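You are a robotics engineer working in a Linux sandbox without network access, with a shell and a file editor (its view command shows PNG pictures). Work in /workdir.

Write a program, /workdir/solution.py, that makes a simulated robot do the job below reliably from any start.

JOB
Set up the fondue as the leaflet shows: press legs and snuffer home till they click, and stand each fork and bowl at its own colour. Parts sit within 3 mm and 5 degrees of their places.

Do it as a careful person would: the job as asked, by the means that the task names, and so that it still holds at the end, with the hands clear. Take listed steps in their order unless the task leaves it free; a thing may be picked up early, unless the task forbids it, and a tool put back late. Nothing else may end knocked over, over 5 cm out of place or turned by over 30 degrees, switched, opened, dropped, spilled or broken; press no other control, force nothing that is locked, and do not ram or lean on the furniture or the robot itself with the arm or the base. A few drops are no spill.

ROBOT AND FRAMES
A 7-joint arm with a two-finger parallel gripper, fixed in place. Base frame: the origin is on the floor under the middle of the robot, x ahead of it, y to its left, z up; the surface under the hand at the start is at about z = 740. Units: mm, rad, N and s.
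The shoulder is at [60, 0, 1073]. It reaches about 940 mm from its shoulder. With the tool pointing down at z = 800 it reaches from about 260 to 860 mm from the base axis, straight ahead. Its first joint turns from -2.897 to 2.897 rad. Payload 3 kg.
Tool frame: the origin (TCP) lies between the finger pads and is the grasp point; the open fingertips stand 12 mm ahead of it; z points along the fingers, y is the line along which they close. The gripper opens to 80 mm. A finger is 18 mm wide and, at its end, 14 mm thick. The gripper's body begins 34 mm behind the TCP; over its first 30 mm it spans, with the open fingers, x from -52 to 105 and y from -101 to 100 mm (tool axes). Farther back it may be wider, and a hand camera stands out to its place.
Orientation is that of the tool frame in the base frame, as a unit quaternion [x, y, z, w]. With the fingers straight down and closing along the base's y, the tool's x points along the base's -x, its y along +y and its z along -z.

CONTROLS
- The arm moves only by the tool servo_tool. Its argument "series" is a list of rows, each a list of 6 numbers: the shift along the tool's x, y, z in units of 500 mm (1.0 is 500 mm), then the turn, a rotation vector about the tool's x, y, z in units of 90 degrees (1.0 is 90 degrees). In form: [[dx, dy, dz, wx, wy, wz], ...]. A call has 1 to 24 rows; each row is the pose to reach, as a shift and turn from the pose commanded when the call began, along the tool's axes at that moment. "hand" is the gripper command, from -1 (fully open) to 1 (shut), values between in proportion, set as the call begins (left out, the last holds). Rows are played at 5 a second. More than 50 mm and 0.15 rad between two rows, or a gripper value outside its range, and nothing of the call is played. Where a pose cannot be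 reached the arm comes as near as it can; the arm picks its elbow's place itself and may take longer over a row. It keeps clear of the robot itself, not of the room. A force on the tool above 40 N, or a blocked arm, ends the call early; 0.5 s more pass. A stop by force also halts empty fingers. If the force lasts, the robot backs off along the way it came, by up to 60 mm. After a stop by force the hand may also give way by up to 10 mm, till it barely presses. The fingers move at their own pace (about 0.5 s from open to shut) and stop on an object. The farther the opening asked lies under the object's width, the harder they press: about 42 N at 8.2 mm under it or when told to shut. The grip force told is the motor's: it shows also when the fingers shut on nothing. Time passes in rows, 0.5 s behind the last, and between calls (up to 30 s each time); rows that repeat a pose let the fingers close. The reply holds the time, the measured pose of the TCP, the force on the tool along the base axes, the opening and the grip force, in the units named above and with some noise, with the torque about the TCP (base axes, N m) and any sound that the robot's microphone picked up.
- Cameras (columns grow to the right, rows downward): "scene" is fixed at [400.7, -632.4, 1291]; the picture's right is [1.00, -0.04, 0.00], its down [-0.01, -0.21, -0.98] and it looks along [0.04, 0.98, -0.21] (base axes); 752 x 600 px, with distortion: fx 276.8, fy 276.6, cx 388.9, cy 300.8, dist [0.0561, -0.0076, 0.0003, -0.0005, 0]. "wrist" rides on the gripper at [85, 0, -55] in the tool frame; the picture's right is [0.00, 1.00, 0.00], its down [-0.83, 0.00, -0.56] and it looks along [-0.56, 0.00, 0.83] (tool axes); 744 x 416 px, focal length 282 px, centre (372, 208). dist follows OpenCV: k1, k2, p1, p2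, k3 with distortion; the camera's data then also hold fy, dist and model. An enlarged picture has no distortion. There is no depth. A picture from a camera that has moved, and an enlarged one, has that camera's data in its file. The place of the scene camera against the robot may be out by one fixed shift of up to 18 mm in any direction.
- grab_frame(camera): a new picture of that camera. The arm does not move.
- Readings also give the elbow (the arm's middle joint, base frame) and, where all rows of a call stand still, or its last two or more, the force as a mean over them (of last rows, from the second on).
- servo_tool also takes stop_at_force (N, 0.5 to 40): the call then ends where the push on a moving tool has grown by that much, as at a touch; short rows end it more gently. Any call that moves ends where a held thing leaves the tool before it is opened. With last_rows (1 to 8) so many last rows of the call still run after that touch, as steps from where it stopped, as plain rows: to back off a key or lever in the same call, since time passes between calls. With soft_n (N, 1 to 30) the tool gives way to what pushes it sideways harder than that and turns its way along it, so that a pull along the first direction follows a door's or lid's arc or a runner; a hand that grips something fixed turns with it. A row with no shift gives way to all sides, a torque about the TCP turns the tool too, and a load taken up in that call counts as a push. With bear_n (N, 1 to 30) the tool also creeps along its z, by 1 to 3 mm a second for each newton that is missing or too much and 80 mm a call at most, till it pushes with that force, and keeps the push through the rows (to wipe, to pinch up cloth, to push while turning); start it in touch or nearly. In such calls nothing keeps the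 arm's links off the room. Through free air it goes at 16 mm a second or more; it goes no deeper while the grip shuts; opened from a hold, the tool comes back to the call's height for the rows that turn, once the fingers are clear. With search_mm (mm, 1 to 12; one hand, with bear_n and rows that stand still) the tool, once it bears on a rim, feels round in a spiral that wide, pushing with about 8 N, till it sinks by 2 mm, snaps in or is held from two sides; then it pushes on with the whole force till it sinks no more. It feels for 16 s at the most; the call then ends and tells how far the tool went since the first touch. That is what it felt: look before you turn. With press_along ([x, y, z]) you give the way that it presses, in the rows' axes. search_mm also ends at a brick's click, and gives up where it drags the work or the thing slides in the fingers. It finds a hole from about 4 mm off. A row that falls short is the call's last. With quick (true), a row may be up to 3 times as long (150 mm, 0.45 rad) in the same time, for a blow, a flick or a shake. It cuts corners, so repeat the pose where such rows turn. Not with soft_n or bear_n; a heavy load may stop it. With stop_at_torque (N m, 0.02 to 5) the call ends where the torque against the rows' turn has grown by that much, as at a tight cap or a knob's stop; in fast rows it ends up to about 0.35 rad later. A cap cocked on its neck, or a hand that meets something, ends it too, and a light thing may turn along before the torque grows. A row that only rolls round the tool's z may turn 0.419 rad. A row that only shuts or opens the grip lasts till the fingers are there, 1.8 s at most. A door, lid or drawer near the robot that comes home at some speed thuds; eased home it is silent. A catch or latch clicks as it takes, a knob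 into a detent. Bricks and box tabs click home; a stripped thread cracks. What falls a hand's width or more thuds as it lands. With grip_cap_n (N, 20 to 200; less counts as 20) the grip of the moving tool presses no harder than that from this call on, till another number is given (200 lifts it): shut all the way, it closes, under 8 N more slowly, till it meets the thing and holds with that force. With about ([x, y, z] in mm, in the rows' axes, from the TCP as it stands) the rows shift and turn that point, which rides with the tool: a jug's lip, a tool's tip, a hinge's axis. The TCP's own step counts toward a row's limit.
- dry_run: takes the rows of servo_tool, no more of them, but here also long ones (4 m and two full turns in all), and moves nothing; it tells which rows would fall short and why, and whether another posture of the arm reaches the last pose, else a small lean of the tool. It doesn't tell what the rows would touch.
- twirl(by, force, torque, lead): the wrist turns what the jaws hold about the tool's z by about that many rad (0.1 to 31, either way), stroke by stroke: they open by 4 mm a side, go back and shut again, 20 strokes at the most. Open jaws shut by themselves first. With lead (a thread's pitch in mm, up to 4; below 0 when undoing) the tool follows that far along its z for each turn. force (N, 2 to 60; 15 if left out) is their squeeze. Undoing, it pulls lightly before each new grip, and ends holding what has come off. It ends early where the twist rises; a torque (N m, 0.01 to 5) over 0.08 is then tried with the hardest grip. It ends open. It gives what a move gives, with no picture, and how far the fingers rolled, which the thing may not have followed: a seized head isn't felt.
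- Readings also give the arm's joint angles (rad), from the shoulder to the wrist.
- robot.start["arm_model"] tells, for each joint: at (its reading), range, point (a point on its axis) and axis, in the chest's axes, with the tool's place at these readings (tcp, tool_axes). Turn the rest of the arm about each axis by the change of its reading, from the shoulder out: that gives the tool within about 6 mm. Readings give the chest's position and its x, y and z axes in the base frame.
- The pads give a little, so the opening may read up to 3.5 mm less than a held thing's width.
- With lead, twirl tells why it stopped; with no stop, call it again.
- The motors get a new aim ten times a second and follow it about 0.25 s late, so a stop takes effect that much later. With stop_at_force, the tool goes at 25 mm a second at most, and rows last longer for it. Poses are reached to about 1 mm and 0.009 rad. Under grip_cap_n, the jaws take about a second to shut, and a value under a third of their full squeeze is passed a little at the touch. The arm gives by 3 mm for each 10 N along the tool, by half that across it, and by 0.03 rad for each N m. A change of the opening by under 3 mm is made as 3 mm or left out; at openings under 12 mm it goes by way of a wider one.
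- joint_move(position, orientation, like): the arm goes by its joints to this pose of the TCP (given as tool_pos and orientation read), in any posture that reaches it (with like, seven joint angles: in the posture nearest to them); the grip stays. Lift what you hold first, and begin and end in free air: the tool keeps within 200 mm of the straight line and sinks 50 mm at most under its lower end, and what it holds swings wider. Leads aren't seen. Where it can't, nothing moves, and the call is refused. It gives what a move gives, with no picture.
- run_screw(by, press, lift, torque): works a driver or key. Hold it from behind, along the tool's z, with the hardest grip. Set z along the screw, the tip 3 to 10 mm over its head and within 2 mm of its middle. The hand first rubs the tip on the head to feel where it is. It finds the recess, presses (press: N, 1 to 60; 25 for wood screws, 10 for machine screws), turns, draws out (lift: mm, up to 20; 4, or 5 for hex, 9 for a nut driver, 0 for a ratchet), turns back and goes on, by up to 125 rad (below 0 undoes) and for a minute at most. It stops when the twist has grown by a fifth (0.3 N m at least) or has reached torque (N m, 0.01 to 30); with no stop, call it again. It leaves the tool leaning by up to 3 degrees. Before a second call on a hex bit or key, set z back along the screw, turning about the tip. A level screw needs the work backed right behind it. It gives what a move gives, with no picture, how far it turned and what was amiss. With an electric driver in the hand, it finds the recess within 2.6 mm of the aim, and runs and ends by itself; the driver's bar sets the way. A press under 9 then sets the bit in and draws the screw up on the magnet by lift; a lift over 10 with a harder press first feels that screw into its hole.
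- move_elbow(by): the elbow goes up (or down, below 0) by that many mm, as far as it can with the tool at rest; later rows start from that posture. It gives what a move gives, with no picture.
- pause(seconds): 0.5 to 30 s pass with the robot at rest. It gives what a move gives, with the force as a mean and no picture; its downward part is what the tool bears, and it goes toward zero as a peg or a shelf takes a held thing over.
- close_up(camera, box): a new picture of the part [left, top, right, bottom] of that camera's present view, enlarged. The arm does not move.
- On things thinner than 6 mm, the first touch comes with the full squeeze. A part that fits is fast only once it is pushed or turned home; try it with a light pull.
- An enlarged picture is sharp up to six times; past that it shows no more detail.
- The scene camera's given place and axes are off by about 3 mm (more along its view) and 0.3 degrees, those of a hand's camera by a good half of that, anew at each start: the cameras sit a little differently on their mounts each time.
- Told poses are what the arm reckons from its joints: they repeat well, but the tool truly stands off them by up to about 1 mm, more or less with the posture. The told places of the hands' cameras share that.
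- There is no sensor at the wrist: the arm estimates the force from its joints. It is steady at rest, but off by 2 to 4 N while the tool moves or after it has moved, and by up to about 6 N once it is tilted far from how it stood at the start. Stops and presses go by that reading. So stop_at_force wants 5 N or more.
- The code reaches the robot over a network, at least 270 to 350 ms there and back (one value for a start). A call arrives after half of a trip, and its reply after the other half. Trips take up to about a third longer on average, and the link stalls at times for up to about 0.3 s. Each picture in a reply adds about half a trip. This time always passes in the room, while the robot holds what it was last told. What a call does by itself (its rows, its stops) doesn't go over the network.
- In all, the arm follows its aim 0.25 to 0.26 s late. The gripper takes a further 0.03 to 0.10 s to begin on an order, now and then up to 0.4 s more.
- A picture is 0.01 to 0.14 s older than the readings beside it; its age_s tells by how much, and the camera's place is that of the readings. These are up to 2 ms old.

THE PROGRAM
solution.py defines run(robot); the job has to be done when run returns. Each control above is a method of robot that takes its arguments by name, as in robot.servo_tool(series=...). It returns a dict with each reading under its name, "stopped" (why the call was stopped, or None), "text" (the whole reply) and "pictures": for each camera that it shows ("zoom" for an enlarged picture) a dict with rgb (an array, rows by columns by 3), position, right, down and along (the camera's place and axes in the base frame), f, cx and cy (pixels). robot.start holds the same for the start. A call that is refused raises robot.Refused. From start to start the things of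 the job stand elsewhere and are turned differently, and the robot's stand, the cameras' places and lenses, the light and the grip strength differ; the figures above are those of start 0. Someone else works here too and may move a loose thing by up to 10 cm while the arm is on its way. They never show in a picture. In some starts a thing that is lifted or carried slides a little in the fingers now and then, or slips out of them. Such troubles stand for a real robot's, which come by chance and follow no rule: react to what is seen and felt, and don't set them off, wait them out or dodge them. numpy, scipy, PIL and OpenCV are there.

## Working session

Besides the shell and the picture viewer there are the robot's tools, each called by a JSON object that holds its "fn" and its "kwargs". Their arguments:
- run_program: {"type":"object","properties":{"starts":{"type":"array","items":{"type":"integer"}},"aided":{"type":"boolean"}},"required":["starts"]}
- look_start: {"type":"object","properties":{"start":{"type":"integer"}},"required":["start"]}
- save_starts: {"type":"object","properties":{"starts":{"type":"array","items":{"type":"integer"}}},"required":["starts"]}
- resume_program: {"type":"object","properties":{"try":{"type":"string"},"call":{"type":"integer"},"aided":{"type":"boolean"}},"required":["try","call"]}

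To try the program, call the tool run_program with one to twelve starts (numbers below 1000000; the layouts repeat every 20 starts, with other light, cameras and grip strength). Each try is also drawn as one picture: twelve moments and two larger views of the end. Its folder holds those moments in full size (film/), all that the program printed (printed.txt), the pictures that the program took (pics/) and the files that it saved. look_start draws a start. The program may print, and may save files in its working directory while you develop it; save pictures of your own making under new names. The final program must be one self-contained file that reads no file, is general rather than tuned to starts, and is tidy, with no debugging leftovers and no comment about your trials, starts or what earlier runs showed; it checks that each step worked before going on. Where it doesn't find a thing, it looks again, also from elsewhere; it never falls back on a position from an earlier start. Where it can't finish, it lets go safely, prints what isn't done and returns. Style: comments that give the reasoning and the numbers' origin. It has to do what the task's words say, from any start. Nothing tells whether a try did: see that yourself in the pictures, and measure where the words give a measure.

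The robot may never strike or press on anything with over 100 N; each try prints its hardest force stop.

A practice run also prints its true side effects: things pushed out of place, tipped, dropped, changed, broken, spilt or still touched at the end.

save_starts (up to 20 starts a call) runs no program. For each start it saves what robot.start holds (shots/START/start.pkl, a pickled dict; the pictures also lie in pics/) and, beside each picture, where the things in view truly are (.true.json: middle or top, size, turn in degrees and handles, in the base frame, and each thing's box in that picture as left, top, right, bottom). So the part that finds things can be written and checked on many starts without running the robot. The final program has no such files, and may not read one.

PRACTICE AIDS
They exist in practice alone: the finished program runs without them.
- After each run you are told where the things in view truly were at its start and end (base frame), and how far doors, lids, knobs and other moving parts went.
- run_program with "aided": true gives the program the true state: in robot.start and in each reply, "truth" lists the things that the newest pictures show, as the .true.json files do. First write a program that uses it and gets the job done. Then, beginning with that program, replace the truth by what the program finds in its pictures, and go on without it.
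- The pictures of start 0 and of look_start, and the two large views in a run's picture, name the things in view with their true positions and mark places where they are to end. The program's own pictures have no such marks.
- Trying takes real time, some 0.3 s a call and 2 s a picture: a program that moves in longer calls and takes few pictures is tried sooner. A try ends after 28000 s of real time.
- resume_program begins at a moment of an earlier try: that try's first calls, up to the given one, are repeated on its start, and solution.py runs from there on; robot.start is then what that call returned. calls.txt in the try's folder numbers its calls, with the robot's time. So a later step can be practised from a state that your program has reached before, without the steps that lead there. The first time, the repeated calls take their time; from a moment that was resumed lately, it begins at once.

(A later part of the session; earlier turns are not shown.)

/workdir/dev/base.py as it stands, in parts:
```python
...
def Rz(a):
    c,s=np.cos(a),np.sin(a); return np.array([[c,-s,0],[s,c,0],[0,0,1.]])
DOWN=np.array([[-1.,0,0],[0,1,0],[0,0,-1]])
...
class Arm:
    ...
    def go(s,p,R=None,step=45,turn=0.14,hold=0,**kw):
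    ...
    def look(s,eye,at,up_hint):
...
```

{"fn": "run_program", "kwargs": {"starts": [9], "aided": true}}

```text
start 9: the program ran to its end; ended at 4 s after 4 calls; force stops 0; side effects: none; picture: runs/003_start9/film.png
truly, at the start (base frame, mm): fondue board middle [510.0, 50.0, 777.0], turned -90.0 degrees; fondue burner middle [375.0, -345.0, 761.0], turned -90.0 degrees; pot ring middle [410.0, -203.0, 756.0], turned -90.0 degrees; fondue pot middle [578.0, -210.0, 781.0], turned -90.0 degrees; fondue fork middle [475.0, 478.0, 764.0], turned -91.0 degrees; fondue fork middle [475.0, 447.0, 764.0], turned -91.0 degrees; fondue fork middle [474.0, 416.0, 764.0], turned -91.0 degrees; fondue fork middle [473.0, 385.0, 764.0], turned -91.0 degrees; fondue fork middle [473.0, 354.0, 764.0], turned -91.0 degrees; fondue fork middle [472.0, 323.0, 764.0], turned -91.0 degrees; sauce bowl middle [370.0, 264.0, 762.0], turned -91.0 degrees; sauce bowl middle [470.0, 262.0, 762.0], turned -91.0 degrees; sauce bowl middle [570.0, 260.0, 762.0], turned -91.0 degrees; burner snuffer middle [465.0, -345.0, 757.0], turned -90.0 degrees; stove leg middle [550.0, -323.0, 786.0], turned -90.0 degrees; stove leg middle [550.0, -367.0, 786.0], turned -90.0 degrees
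truly, at the end (base frame, mm): fondue board middle [510.0, 50.0, 777.0], turned -90.0 degrees; fondue burner middle [375.0, -345.0, 761.0], turned -90.0 degrees; pot ring middle [410.0, -203.0, 756.0], turned -90.0 degrees; fondue pot middle [578.0, -210.0, 781.0], turned -90.0 degrees; fondue fork middle [475.0, 478.0, 764.0], turned -91.0 degrees; fondue fork middle [475.0, 447.0, 764.0], turned -91.0 degrees; fondue fork middle [474.0, 416.0, 764.0], turned -91.0 degrees; fondue fork middle [473.0, 385.0, 764.0], turned -91.0 degrees; fondue fork middle [473.0, 354.0, 764.0], turned -91.0 degrees; fondue fork middle [472.0, 323.0, 764.0], turned -91.0 degrees; sauce bowl middle [370.0, 264.0, 762.0], turned -91.0 degrees; sauce bowl middle [470.0, 262.0, 762.0], turned -91.0 degrees; sauce bowl middle [570.0, 260.0, 762.0], turned -91.0 degrees; burner snuffer middle [465.0, -345.0, 757.0], turned -90.0 degrees; stove leg middle [550.0, -323.0, 786.0], turned -90.0 degrees; stove leg middle [550.0, -367.0, 786.0], turned -90.0 degrees
ue fork', 'centre': [475.0, 478.0, 764.0], 'size': [12.0, 12.0, 210.0], 'yaw': -91.0, 'tilt': 90, 'foot_top_z': [758.0, 770.0]}, {'name': 'fondue fork', 'centre': [475.0, 447.0, 764.0], 'size': [12.0, 12.0, 210.0], 'yaw': -91.0, 'tilt': 90, 'foot_top_z': [758.0, 770.0]}, {'name': 'fondue fork', 'centre': [474.0, 416.0, 764.0], 'size': [12.0, 12.0, 210.0], 'yaw': -91.0, 'tilt': 90, 'foot_top_z': [758.0, 770.0]}, {'name': 'fondue fork', 'centre': [473.0, 385.0, 764.0], 'size': [12.0, 12.0, 210.0], 'yaw': -91.0, 'tilt': 90, 'foot_top_z': [758.0, 770.0]}, {'name': 'fondue fork', 'centre': [473.0, 354.0, 764.0], 'size': [12.0, 12.0, 210.0], 'yaw': -91.0, 'tilt': 90, 'foot_top_z': [758.0, 770.0]}, {'name': 'fondue fork', 'centre': [472.0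, 323.0, 764.0], 'size': [12.0, 12.0, 210.0], 'yaw': -91.0, 'tilt': 90, 'foot_top_z': [758.0, 770.0]}, {'name': 'sauce bowl', 'centre': [370.0, 264.0, 762.0], 'size': [56.0, 56.0, 36.0], 'yaw': -91.0, 'tilt': 0, 'foot_top_z': [744.0, 780.0]}, {'name': 'sauce bowl', 'centre': [470.0, 262.0, 762.0], 'size': [56.0, 56.0, 36.0], 'yaw': -91.0, 'tilt': 0, 'foot_top_z': [744.0, 780.0]}, {'name': 'sauce bowl', 'centre': [570.0, 260.0, 762.0], 'size': [56.0, 56.0, 36.0], 'yaw': -91.0, 'tilt': 0, 'foot_top_z': [744.0, 780.0]}, {'name': 'burner snuffer', 'centre': [465.0, -345.0, 757.0], 'size': [56.0, 56.0, 27.0], 'yaw': -90.0, 'tilt': 0, 'foot_top_z': [744.0, 771.0]}, {'name': 'stove leg', 'centre': [550.0, -323.0, 786.0], 'size': [13.0, 13.0, 84.0], 'yaw': -90.0, 'tilt': 0, 'foot_top_z': [744.0, 828.0]}, {'name': 'stove leg', 'centre': [550.0, -367.0, 786.0], 'size': [13.0, 13.0, 84.0], 'yaw': -90.0, 'tilt': 0, 'foot_top_z': [744.0, 828.0]}]
t: 2.5
tool_pos: [606.6, 49.3, 1099.3]
orientation: [0.001, 0.991, 0.001, 0.133]
wrist_force: [1.5, 0.6, 2.1]
moment: [-0.02, 0.4, -0.13]
finger_gap: 80.0
grasp_force: 0.2
joint angles: [0.438, -0.154, -0.332, 2.241, -0.106, 0.782, 0.169]
elbow: [98.1, -12.0, 1397.0]
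joints allow a turn about the tool's z of: [1.92, -3.84]
chest position: [0.1, 0.1, 1072.9]
chest axes: [[1.0, -0.0001, 0.0], [0.0001, 1.0, 0.0], [0.0, 0.0, 1.0]]
dict_keys(['stopped', 'text', 't', 'tool_pos', 'orientation', 'wrist_force', 'moment', 'finger_gap', 'grasp_force', 'joint angles', 'elbow', "joints allow a turn about the tool's z of", 'chest position', 'chest axes', 'truth', 'pictures']) dict_keys([])
taken
2.07 times; it has an f, cx and cy of its own (416, 744, 3)
2.07 times; it has an f, cx and cy of its own (416, 744, 3)
```

```bash
cd /workdir; ls -R runs/003_start9; cat runs/003_start9/calls.txt; python3 -c "
from PIL import Image
import glob
fs=sorted(glob.glob('runs/003_start9/pics/*.png'))[-3:]
print(fs)
M=Image.new('RGB',(744,416*3))
for i,f in enumerate(fs): M.paste(Image.open(f).rotate(180),(0,i*416))
M.save('pics/a.png')"
```

```text
runs/003_start9:
calls.txt
film
film.png
pics
printed.txt
solution.py

runs/003_start9/film:
00_0s.png
01_0s.png
02_0s.png
03_0s.png
04_0s.png
05_0s.png
06_4s.png
07_4s.png
08_4s.png
09_4s.png
10_4s.png
11_4s.png

runs/003_start9/pics:
000_scene.json
000_scene.png
000_wrist.json
000_wrist.png
002_wrist.json
002_wrist.png
003_zoom.json
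003_zoom.png
004_zoom.json
004_zoom.png
1 2.5 s servo_tool
2 2.8 s grab_frame
3 3.3 s close_up
4 3.9 s close_up
['runs/003_start9/pics/002_wrist.png', 'runs/003_start9/pics/003_zoom.png', 'runs/003_start9/pics/004_zoom.png']
```

View /workdir/pics/a.png

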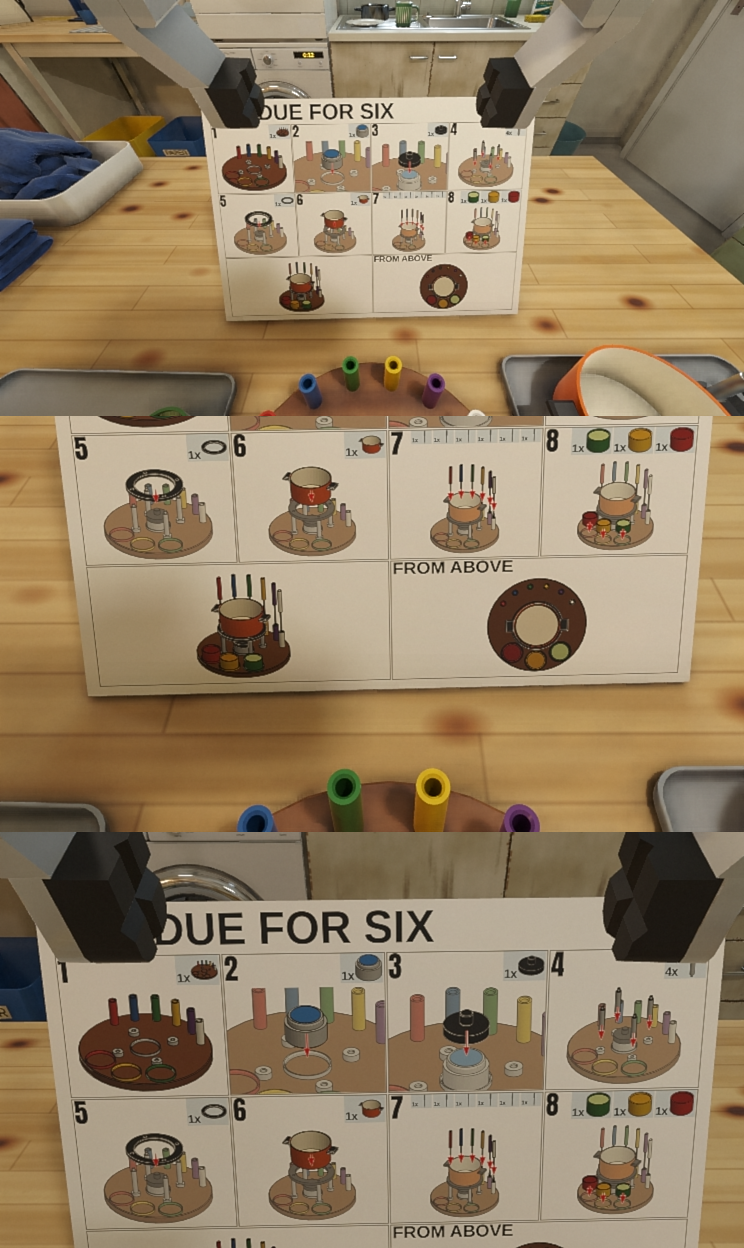

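```bash
cd /workdir; cat > dev/ex2.py <<'EOF'
def run(robot):
    A=Arm(robot)
    bx=np.array([510,50,0.]); B=Rz(np.radians(-90))
    W=lambda x,y,z: bx+B@np.array([x,y,z],float)
    yb=B[:,1]
    p,R=A.look(W(0,0,1130),W(0,270,900),yb+np.array([0,0,1.]))
    d=A.go(p,R,hold=2)
    def z(cx,cy,w=134):
        cx,cy=744-cx,416-cy
        h=w*416/744
        robot.close_up(camera='wrist',box=[int(cx-w/2),int(cy-h/2),int(cx+w/2),int(cy+h/2)])
    for c in [(255,160),(332,160),(410,160),(488,158),(260,225),(333,225),(410,223),(485,222),(302,286),(443,286)]:
        z(*c,w=124)
EOF
cat dev/base.py dev/ex2.py > solution.py
```

```text
(no output)
```

{"fn": "run_program", "kwargs": {"starts": [9]}}

```text
start 9: the program ran to its end; ended at 8 s after 11 calls; force stops 0; side effects: none; picture: runs/004_start9/film.png
truly, at the start (base frame, mm): fondue board middle [510.0, 50.0, 777.0], turned -90.0 degrees; fondue burner middle [375.0, -345.0, 761.0], turned -90.0 degrees; pot ring middle [410.0, -203.0, 756.0], turned -90.0 degrees; fondue pot middle [578.0, -210.0, 781.0], turned -90.0 degrees; fondue fork middle [475.0, 478.0, 764.0], turned -91.0 degrees; fondue fork middle [475.0, 447.0, 764.0], turned -91.0 degrees; fondue fork middle [474.0, 416.0, 764.0], turned -91.0 degrees; fondue fork middle [473.0, 385.0, 764.0], turned -91.0 degrees; fondue fork middle [473.0, 354.0, 764.0], turned -91.0 degrees; fondue fork middle [472.0, 323.0, 764.0], turned -91.0 degrees; sauce bowl middle [370.0, 264.0, 762.0], turned -91.0 degrees; sauce bowl middle [470.0, 262.0, 762.0], turned -91.0 degrees; sauce bowl middle [570.0, 260.0, 762.0], turned -91.0 degrees; burner snuffer middle [465.0, -345.0, 757.0], turned -90.0 degrees; stove leg middle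 [550.0, -323.0, 786.0], turned -90.0 degrees; stove leg middle [550.0, -367.0, 786.0], turned -90.0 degrees
truly, at the end (base frame, mm): fondue board middle [510.0, 50.0, 777.0], turned -90.0 degrees; fondue burner middle [375.0, -345.0, 761.0], turned -90.0 degrees; pot ring middle [410.0, -203.0, 756.0], turned -90.0 degrees; fondue pot middle [578.0, -210.0, 781.0], turned -90.0 degrees; fondue fork middle [475.0, 478.0, 764.0], turned -91.0 degrees; fondue fork middle [475.0, 447.0, 764.0], turned -91.0 degrees; fondue fork middle [474.0, 416.0, 764.0], turned -91.0 degrees; fondue fork middle [473.0, 385.0, 764.0], turned -91.0 degrees; fondue fork middle [473.0, 354.0, 764.0], turned -91.0 degrees; fondue fork middle [472.0, 323.0, 764.0], turned -91.0 degrees; sauce bowl middle [370.0, 264.0, 762.0], turned -91.0 degrees; sauce bowl middle [470.0, 262.0, 762.0], turned -91.0 degrees; sauce bowl middle [570.0, 260.0, 762.0], turned -91.0 degrees; burner snuffer middle [465.0, -345.0, 757.0], turned -90.0 degrees; stove leg middle [550.0, -323.0, 786.0], turned -90.0 degrees; stove leg middle [550.0, -367.0, 786.0], turned -90.0 degrees
```

```bash
cd /workdir; cat > dev/mont.py <<'EOF'
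import sys,glob
from PIL import Image, ImageDraw
def mont(fs,out,cols=2,rot=0,scale=1.0):
    ims=[Image.open(f).convert('RGB').rotate(rot) for f in fs]
    w=int(max(i.size[0] for i in ims)*scale);h=int(max(i.size[1] for i in ims)*scale)
    M=Image.new('RGB',(w*cols,h*((len(fs)+cols-1)//cols)))
    for i,(f,im) in enumerate(zip(fs,ims)):
        if scale!=1: im=im.resize((int(im.size[0]*scale),int(im.size[1]*scale)),Image.LANCZOS)
        ImageDraw.Draw(im).text((3,3),f.split('/')[-1],fill=(255,0,255))
        M.paste(im,((i%cols)*w,(i//cols)*h))
    M.save(out)
if __name__=='__main__':
    out=sys.argv[1];cols=int(sys.argv[2]);rot=int(sys.argv[3]);scale=float(sys.argv[4])
    mont(sys.argv[5:],out,cols,rot,scale)
EOF
python3 dev/mont.py pics/a.png 2 180 1 runs/004_start9/pics/*zoom.png
```

```text
(no output)
```

View /workdir/pics/a.png

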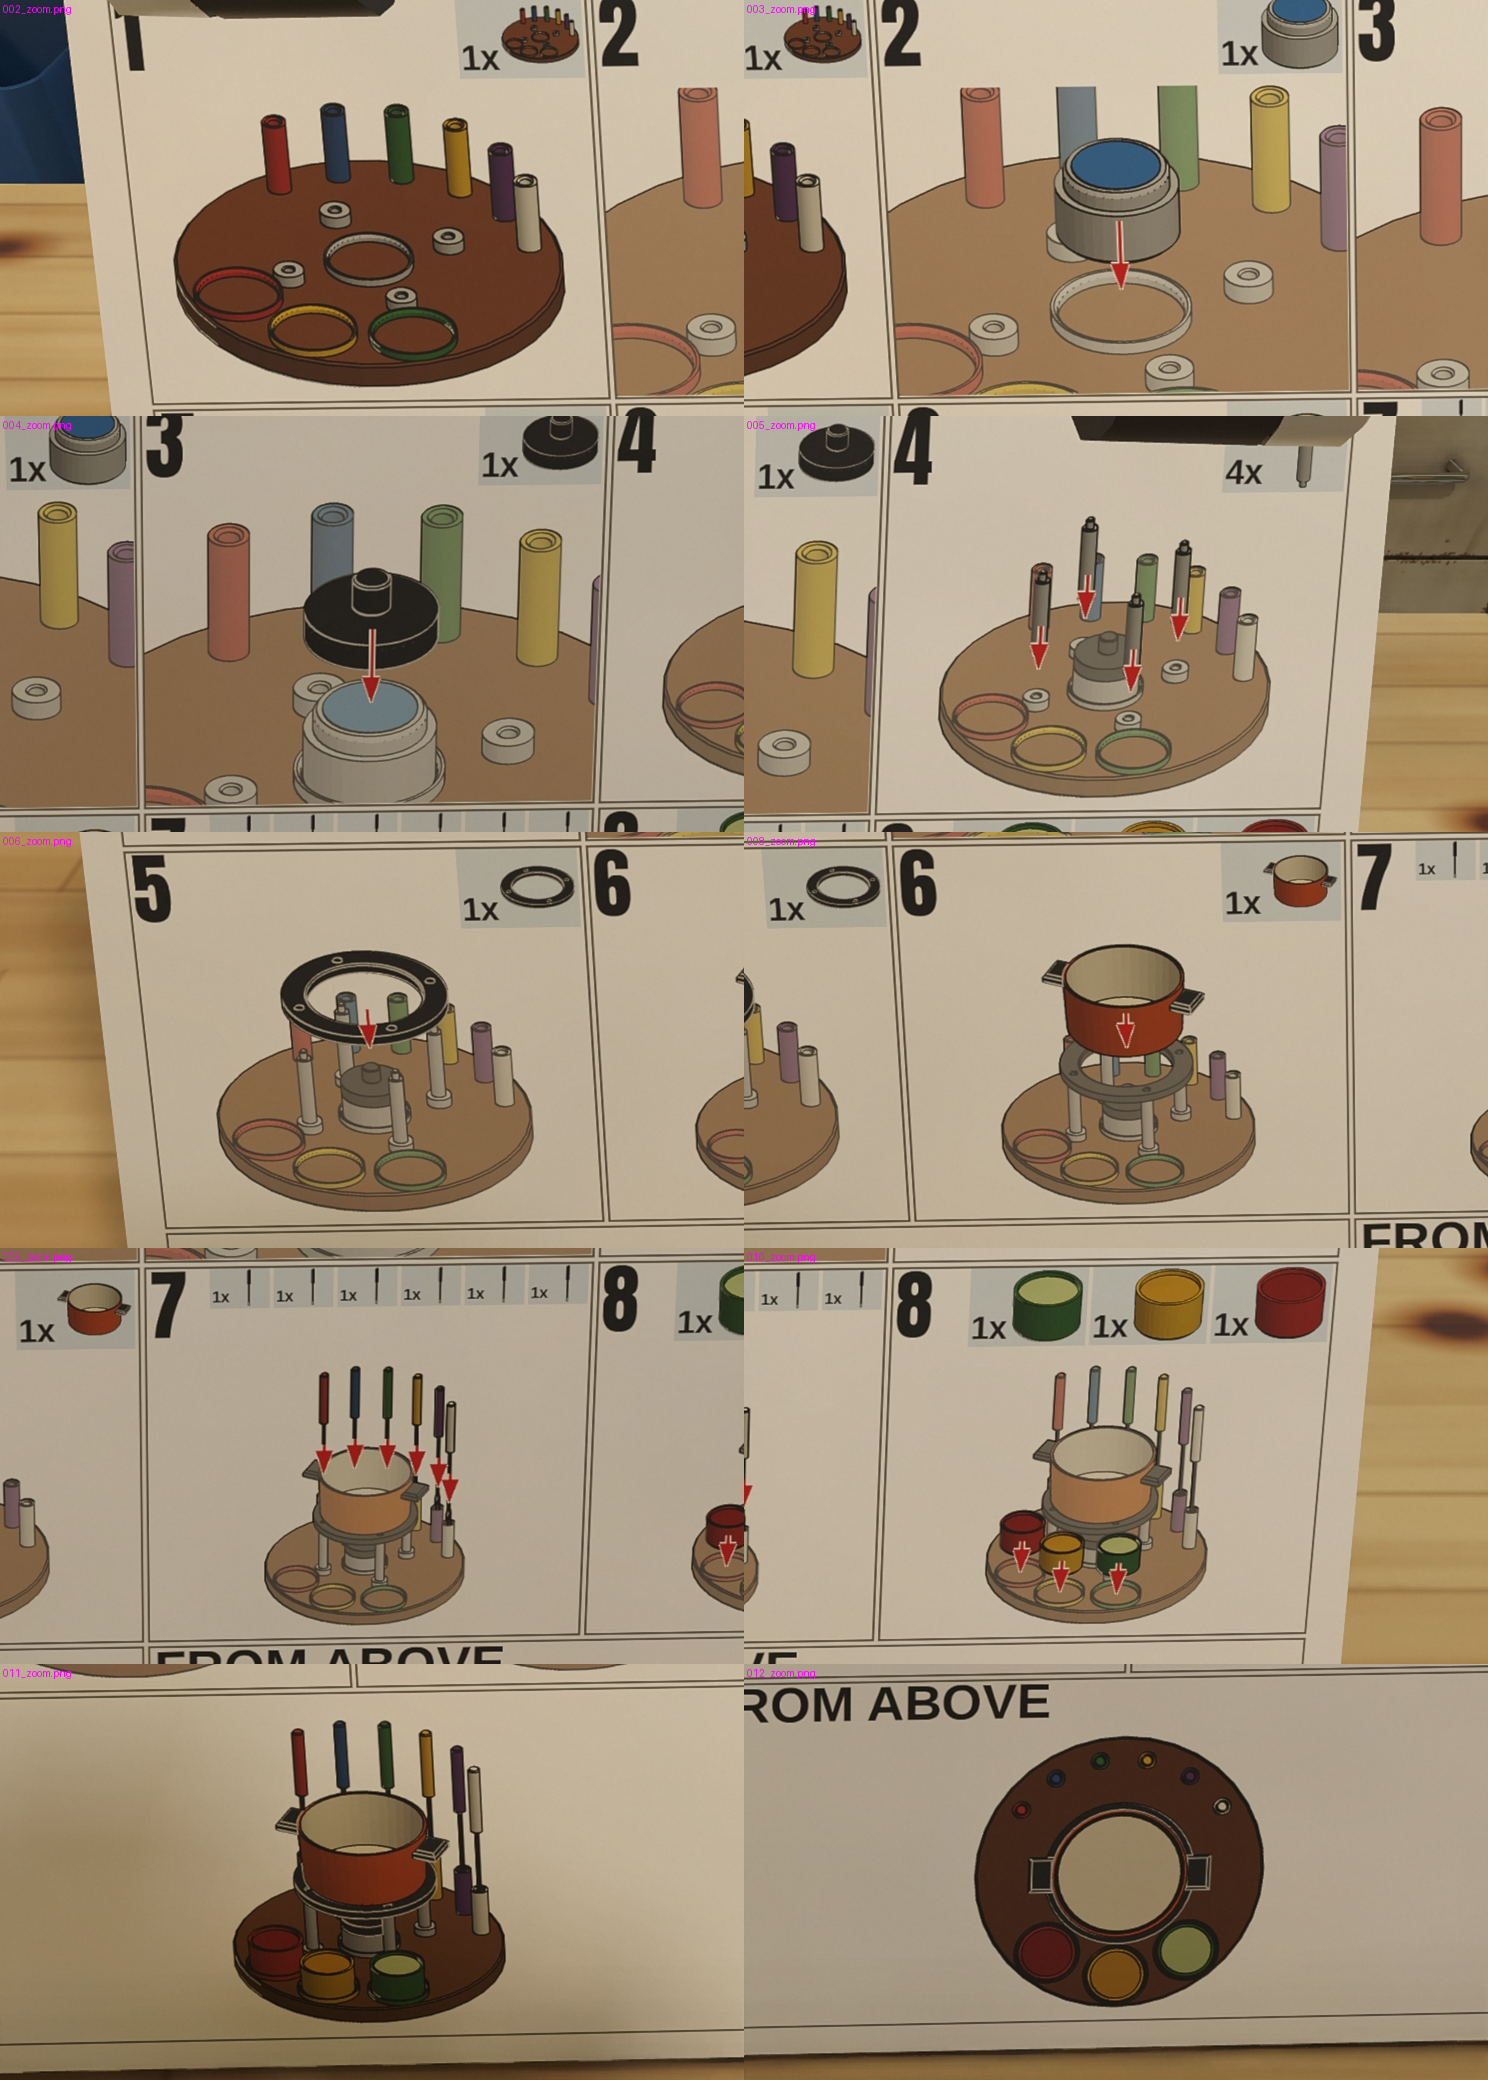

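```bash
cd /workdir; cat > dev/ex3.py <<'EOF'
def run(robot):
    A=Arm(robot)
    bx=np.array([510,50,0.]); B=Rz(np.radians(-90))
    W=lambda x,y,z: bx+B@np.array([x,y,z],float)
    yb=B[:,1]; xb=B[:,0]
    def zoom(P,size):
        d=robot.grab_frame(camera='wrist') if P is None else None
    def shot(targets):
        c=robot.grab_frame(camera='wrist')['pictures']['wrist']
        for P,size in targets:
            v=P-c['position']; z=v@c['along']
            u=c['cx']+c['f']*(v@c['right'])/z; w=c['cy']+c['f']*(v@c['down'])/z
            hw=max(62,size*c['f']/z/2*744/416); hh=hw*416/744
            u=np.clip(u,hw,744-hw); w=np.clip(w,hh,416-hh)
            robot.close_up(camera='wrist',box=[int(u-hw),int(w-hh),int(u+hw),int(w+hh)])
    def view(eye,at,hint,targets):
        p,R=A.look(eye,at,hint)
        d=A.go(p,R,hold=2); print(d['tool_pos'],p.round(1),d['joint angles'])
        shot(targets)
    # board from above
    view(W(0,0,1050),W(0,0,760),yb,[(W(0,0,760),150),(W(0,100,815),100),(W(0,-90,760),100)])
    view(W(0,-170,960),W(0,0,760),yb,[(W(0,0,760),110),(W(0,115,790),100),(W(0,-90,760),90)])
    # stove tray
    view(W(300,-30,1060),W(300,-30,760),yb,[(W(253,-100,756),170),(W(260,68,800),170),(W(395,62,800),110),(W(395,-90,770),160)])
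    view(W(395,-220,940),W(395,-20,760),yb,[(W(395,-135,761),60),(W(395,-45,757),60),(W(395,62,790),110)])
    view(W(253,-260,920),W(253,-60,760),yb,[(W(253,-100,756),110),(W(260,68,790),120)])
    A.go(W(0,-100,1000),DOWN)
    # fork tray
    view(W(-320,-35,1050),W(-320,-35,760),yb,[(W(-350,-100,764),110),(W(-350,30,764),110),(W(-212,-40,770),80)])
    view(W(-320,-250,920),W(-320,-60,760),yb,[(W(-350,-110,764),70),(W(-350,30,764),70),(W(-214,-140,762),70)])
    view(W(-130,-100,920),W(-300,-60,760),-xb,[(W(-273,-110,764),70),(W(-273,30,764),70)])
EOF
cat dev/base.py dev/ex3.py > solution.py
```

```text
(no output)
```

{"fn": "run_program", "kwargs": {"starts": [9], "aided": true}}

```text
start 9: the program ran to its end; ended at 41 s after 40 calls; force stops 0; side effects: none; picture: runs/005_start9/film.png
truly, at the start (base frame, mm): fondue board middle [510.0, 50.0, 777.0], turned -90.0 degrees; fondue burner middle [375.0, -345.0, 761.0], turned -90.0 degrees; pot ring middle [410.0, -203.0, 756.0], turned -90.0 degrees; fondue pot middle [578.0, -210.0, 781.0], turned -90.0 degrees; fondue fork middle [475.0, 478.0, 764.0], turned -91.0 degrees; fondue fork middle [475.0, 447.0, 764.0], turned -91.0 degrees; fondue fork middle [474.0, 416.0, 764.0], turned -91.0 degrees; fondue fork middle [473.0, 385.0, 764.0], turned -91.0 degrees; fondue fork middle [473.0, 354.0, 764.0], turned -91.0 degrees; fondue fork middle [472.0, 323.0, 764.0], turned -91.0 degrees; sauce bowl middle [370.0, 264.0, 762.0], turned -91.0 degrees; sauce bowl middle [470.0, 262.0, 762.0], turned -91.0 degrees; sauce bowl middle [570.0, 260.0, 762.0], turned -91.0 degrees; burner snuffer middle [465.0, -345.0, 757.0], turned -90.0 degrees; stove leg middle [550.0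, -323.0, 786.0], turned -90.0 degrees; stove leg middle [550.0, -367.0, 786.0], turned -90.0 degrees
truly, at the end (base frame, mm): fondue board middle [510.0, 50.0, 777.0], turned -90.0 degrees; fondue burner middle [375.0, -345.0, 761.0], turned -90.0 degrees; pot ring middle [410.0, -203.0, 756.0], turned -90.0 degrees; fondue pot middle [578.0, -210.0, 781.0], turned -90.0 degrees; fondue fork middle [475.0, 478.0, 764.0], turned -91.0 degrees; fondue fork middle [475.0, 447.0, 764.0], turned -91.0 degrees; fondue fork middle [474.0, 416.0, 764.0], turned -91.0 degrees; fondue fork middle [473.0, 385.0, 764.0], turned -91.0 degrees; fondue fork middle [473.0, 354.0, 764.0], turned -91.0 degrees; fondue fork middle [472.0, 323.0, 764.0], turned -91.0 degrees; sauce bowl middle [370.0, 264.0, 762.0], turned -91.0 degrees; sauce bowl middle [470.0, 262.0, 762.0], turned -91.0 degrees; sauce bowl middle [570.0, 260.0, 762.0], turned -91.0 degrees; burner snuffer middle [465.0, -345.0, 757.0], turned -90.0 degrees; stove leg middle [550.0, -323.0, 786.0], turned -90.0 degrees; stove leg middle [550.0, -367.0, 786.0], turned -90.0 degrees
[549.3, 49.5, 956.6] [549.3  50.  956.7] [0.398, 0.347, -0.346, 1.894, 0.14, 1.524, -0.017]
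[430.5, 50.2, 914.2] [430.4  50.  914.4] [0.391, -0.269, -0.293, 2.864, -0.209, 0.438, 0.291]
[519.3, -249.9, 966.7] [ 519.3 -250.   966.7] [0.143, 0.445, -0.627, 1.815, -0.021, 1.496, -0.499]
[385.4, -344.9, 906.7] [ 385.7 -345.   906.8] [-0.075, 0.038, -0.737, 2.567, 0.501, 0.426, -1.257]
[347.2, -203.4, 892.4] [ 347.4 -203.   892.4] [-0.14, -0.293, -0.532, 3.012, 0.253, 0.154, -0.918]
[514.2, 370.6, 956.9] [514.3 370.  956.7] [-0.072, 0.712, 0.831, 1.587, -0.115, 1.506, 0.778]
[356.7, 370.4, 889.9] [356.7 370.  890. ] [0.103, 0.112, 0.777, 2.546, -0.737, 0.438, 1.532]
[419.2, 275.1, 884.2] [418.9 274.3 884.4] [-0.534, 0.11, 1.059, 2.721, -0.579, 0.063, -0.515]
```

```bash
cd /workdir; ls runs/005_start9/pics/*.png | tr '\n' ' '; python3 dev/mont.py pics/a.png 2 180 1 $(ls runs/005_start9/pics/*.png | sed -n 3,10p);  python3 dev/mont.py pics/b.png 2 180 1 $(ls runs/005_start9/pics/*.png | sed -n 11,22p); python3 dev/mont.py pics/c.png 2 180 1 $(ls runs/005_start9/pics/*.png | sed -n 23,34p)
```

```text
runs/005_start9/pics/000_scene.png runs/005_start9/pics/000_wrist.png runs/005_start9/pics/002_wrist.png runs/005_start9/pics/003_zoom.png runs/005_start9/pics/004_zoom.png runs/005_start9/pics/005_zoom.png runs/005_start9/pics/008_wrist.png runs/005_start9/pics/009_zoom.png runs/005_start9/pics/010_zoom.png runs/005_start9/pics/011_zoom.png runs/005_start9/pics/013_wrist.png runs/005_start9/pics/015_zoom.png runs/005_start9/pics/016_zoom.png runs/005_start9/pics/017_zoom.png runs/005_start9/pics/018_zoom.png runs/005_start9/pics/020_wrist.png runs/005_start9/pics/022_zoom.png runs/005_start9/pics/023_zoom.png runs/005_start9/pics/024_zoom.png runs/005_start9/pics/026_wrist.png runs/005_start9/pics/027_zoom.png runs/005_start9/pics/028_zoom.png runs/005_start9/pics/033_wrist.png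 runs/005_start9/pics/034_zoom.png runs/005_start9/pics/035_zoom.png runs/005_start9/pics/036_zoom.png runs/005_start9/pics/038_wrist.png runs/005_start9/pics/040_zoom.png runs/005_start9/pics/041_zoom.png runs/005_start9/pics/042_zoom.png runs/005_start9/pics/045_wrist.png runs/005_start9/pics/046_zoom.png runs/005_start9/pics/047_zoom.png 
```

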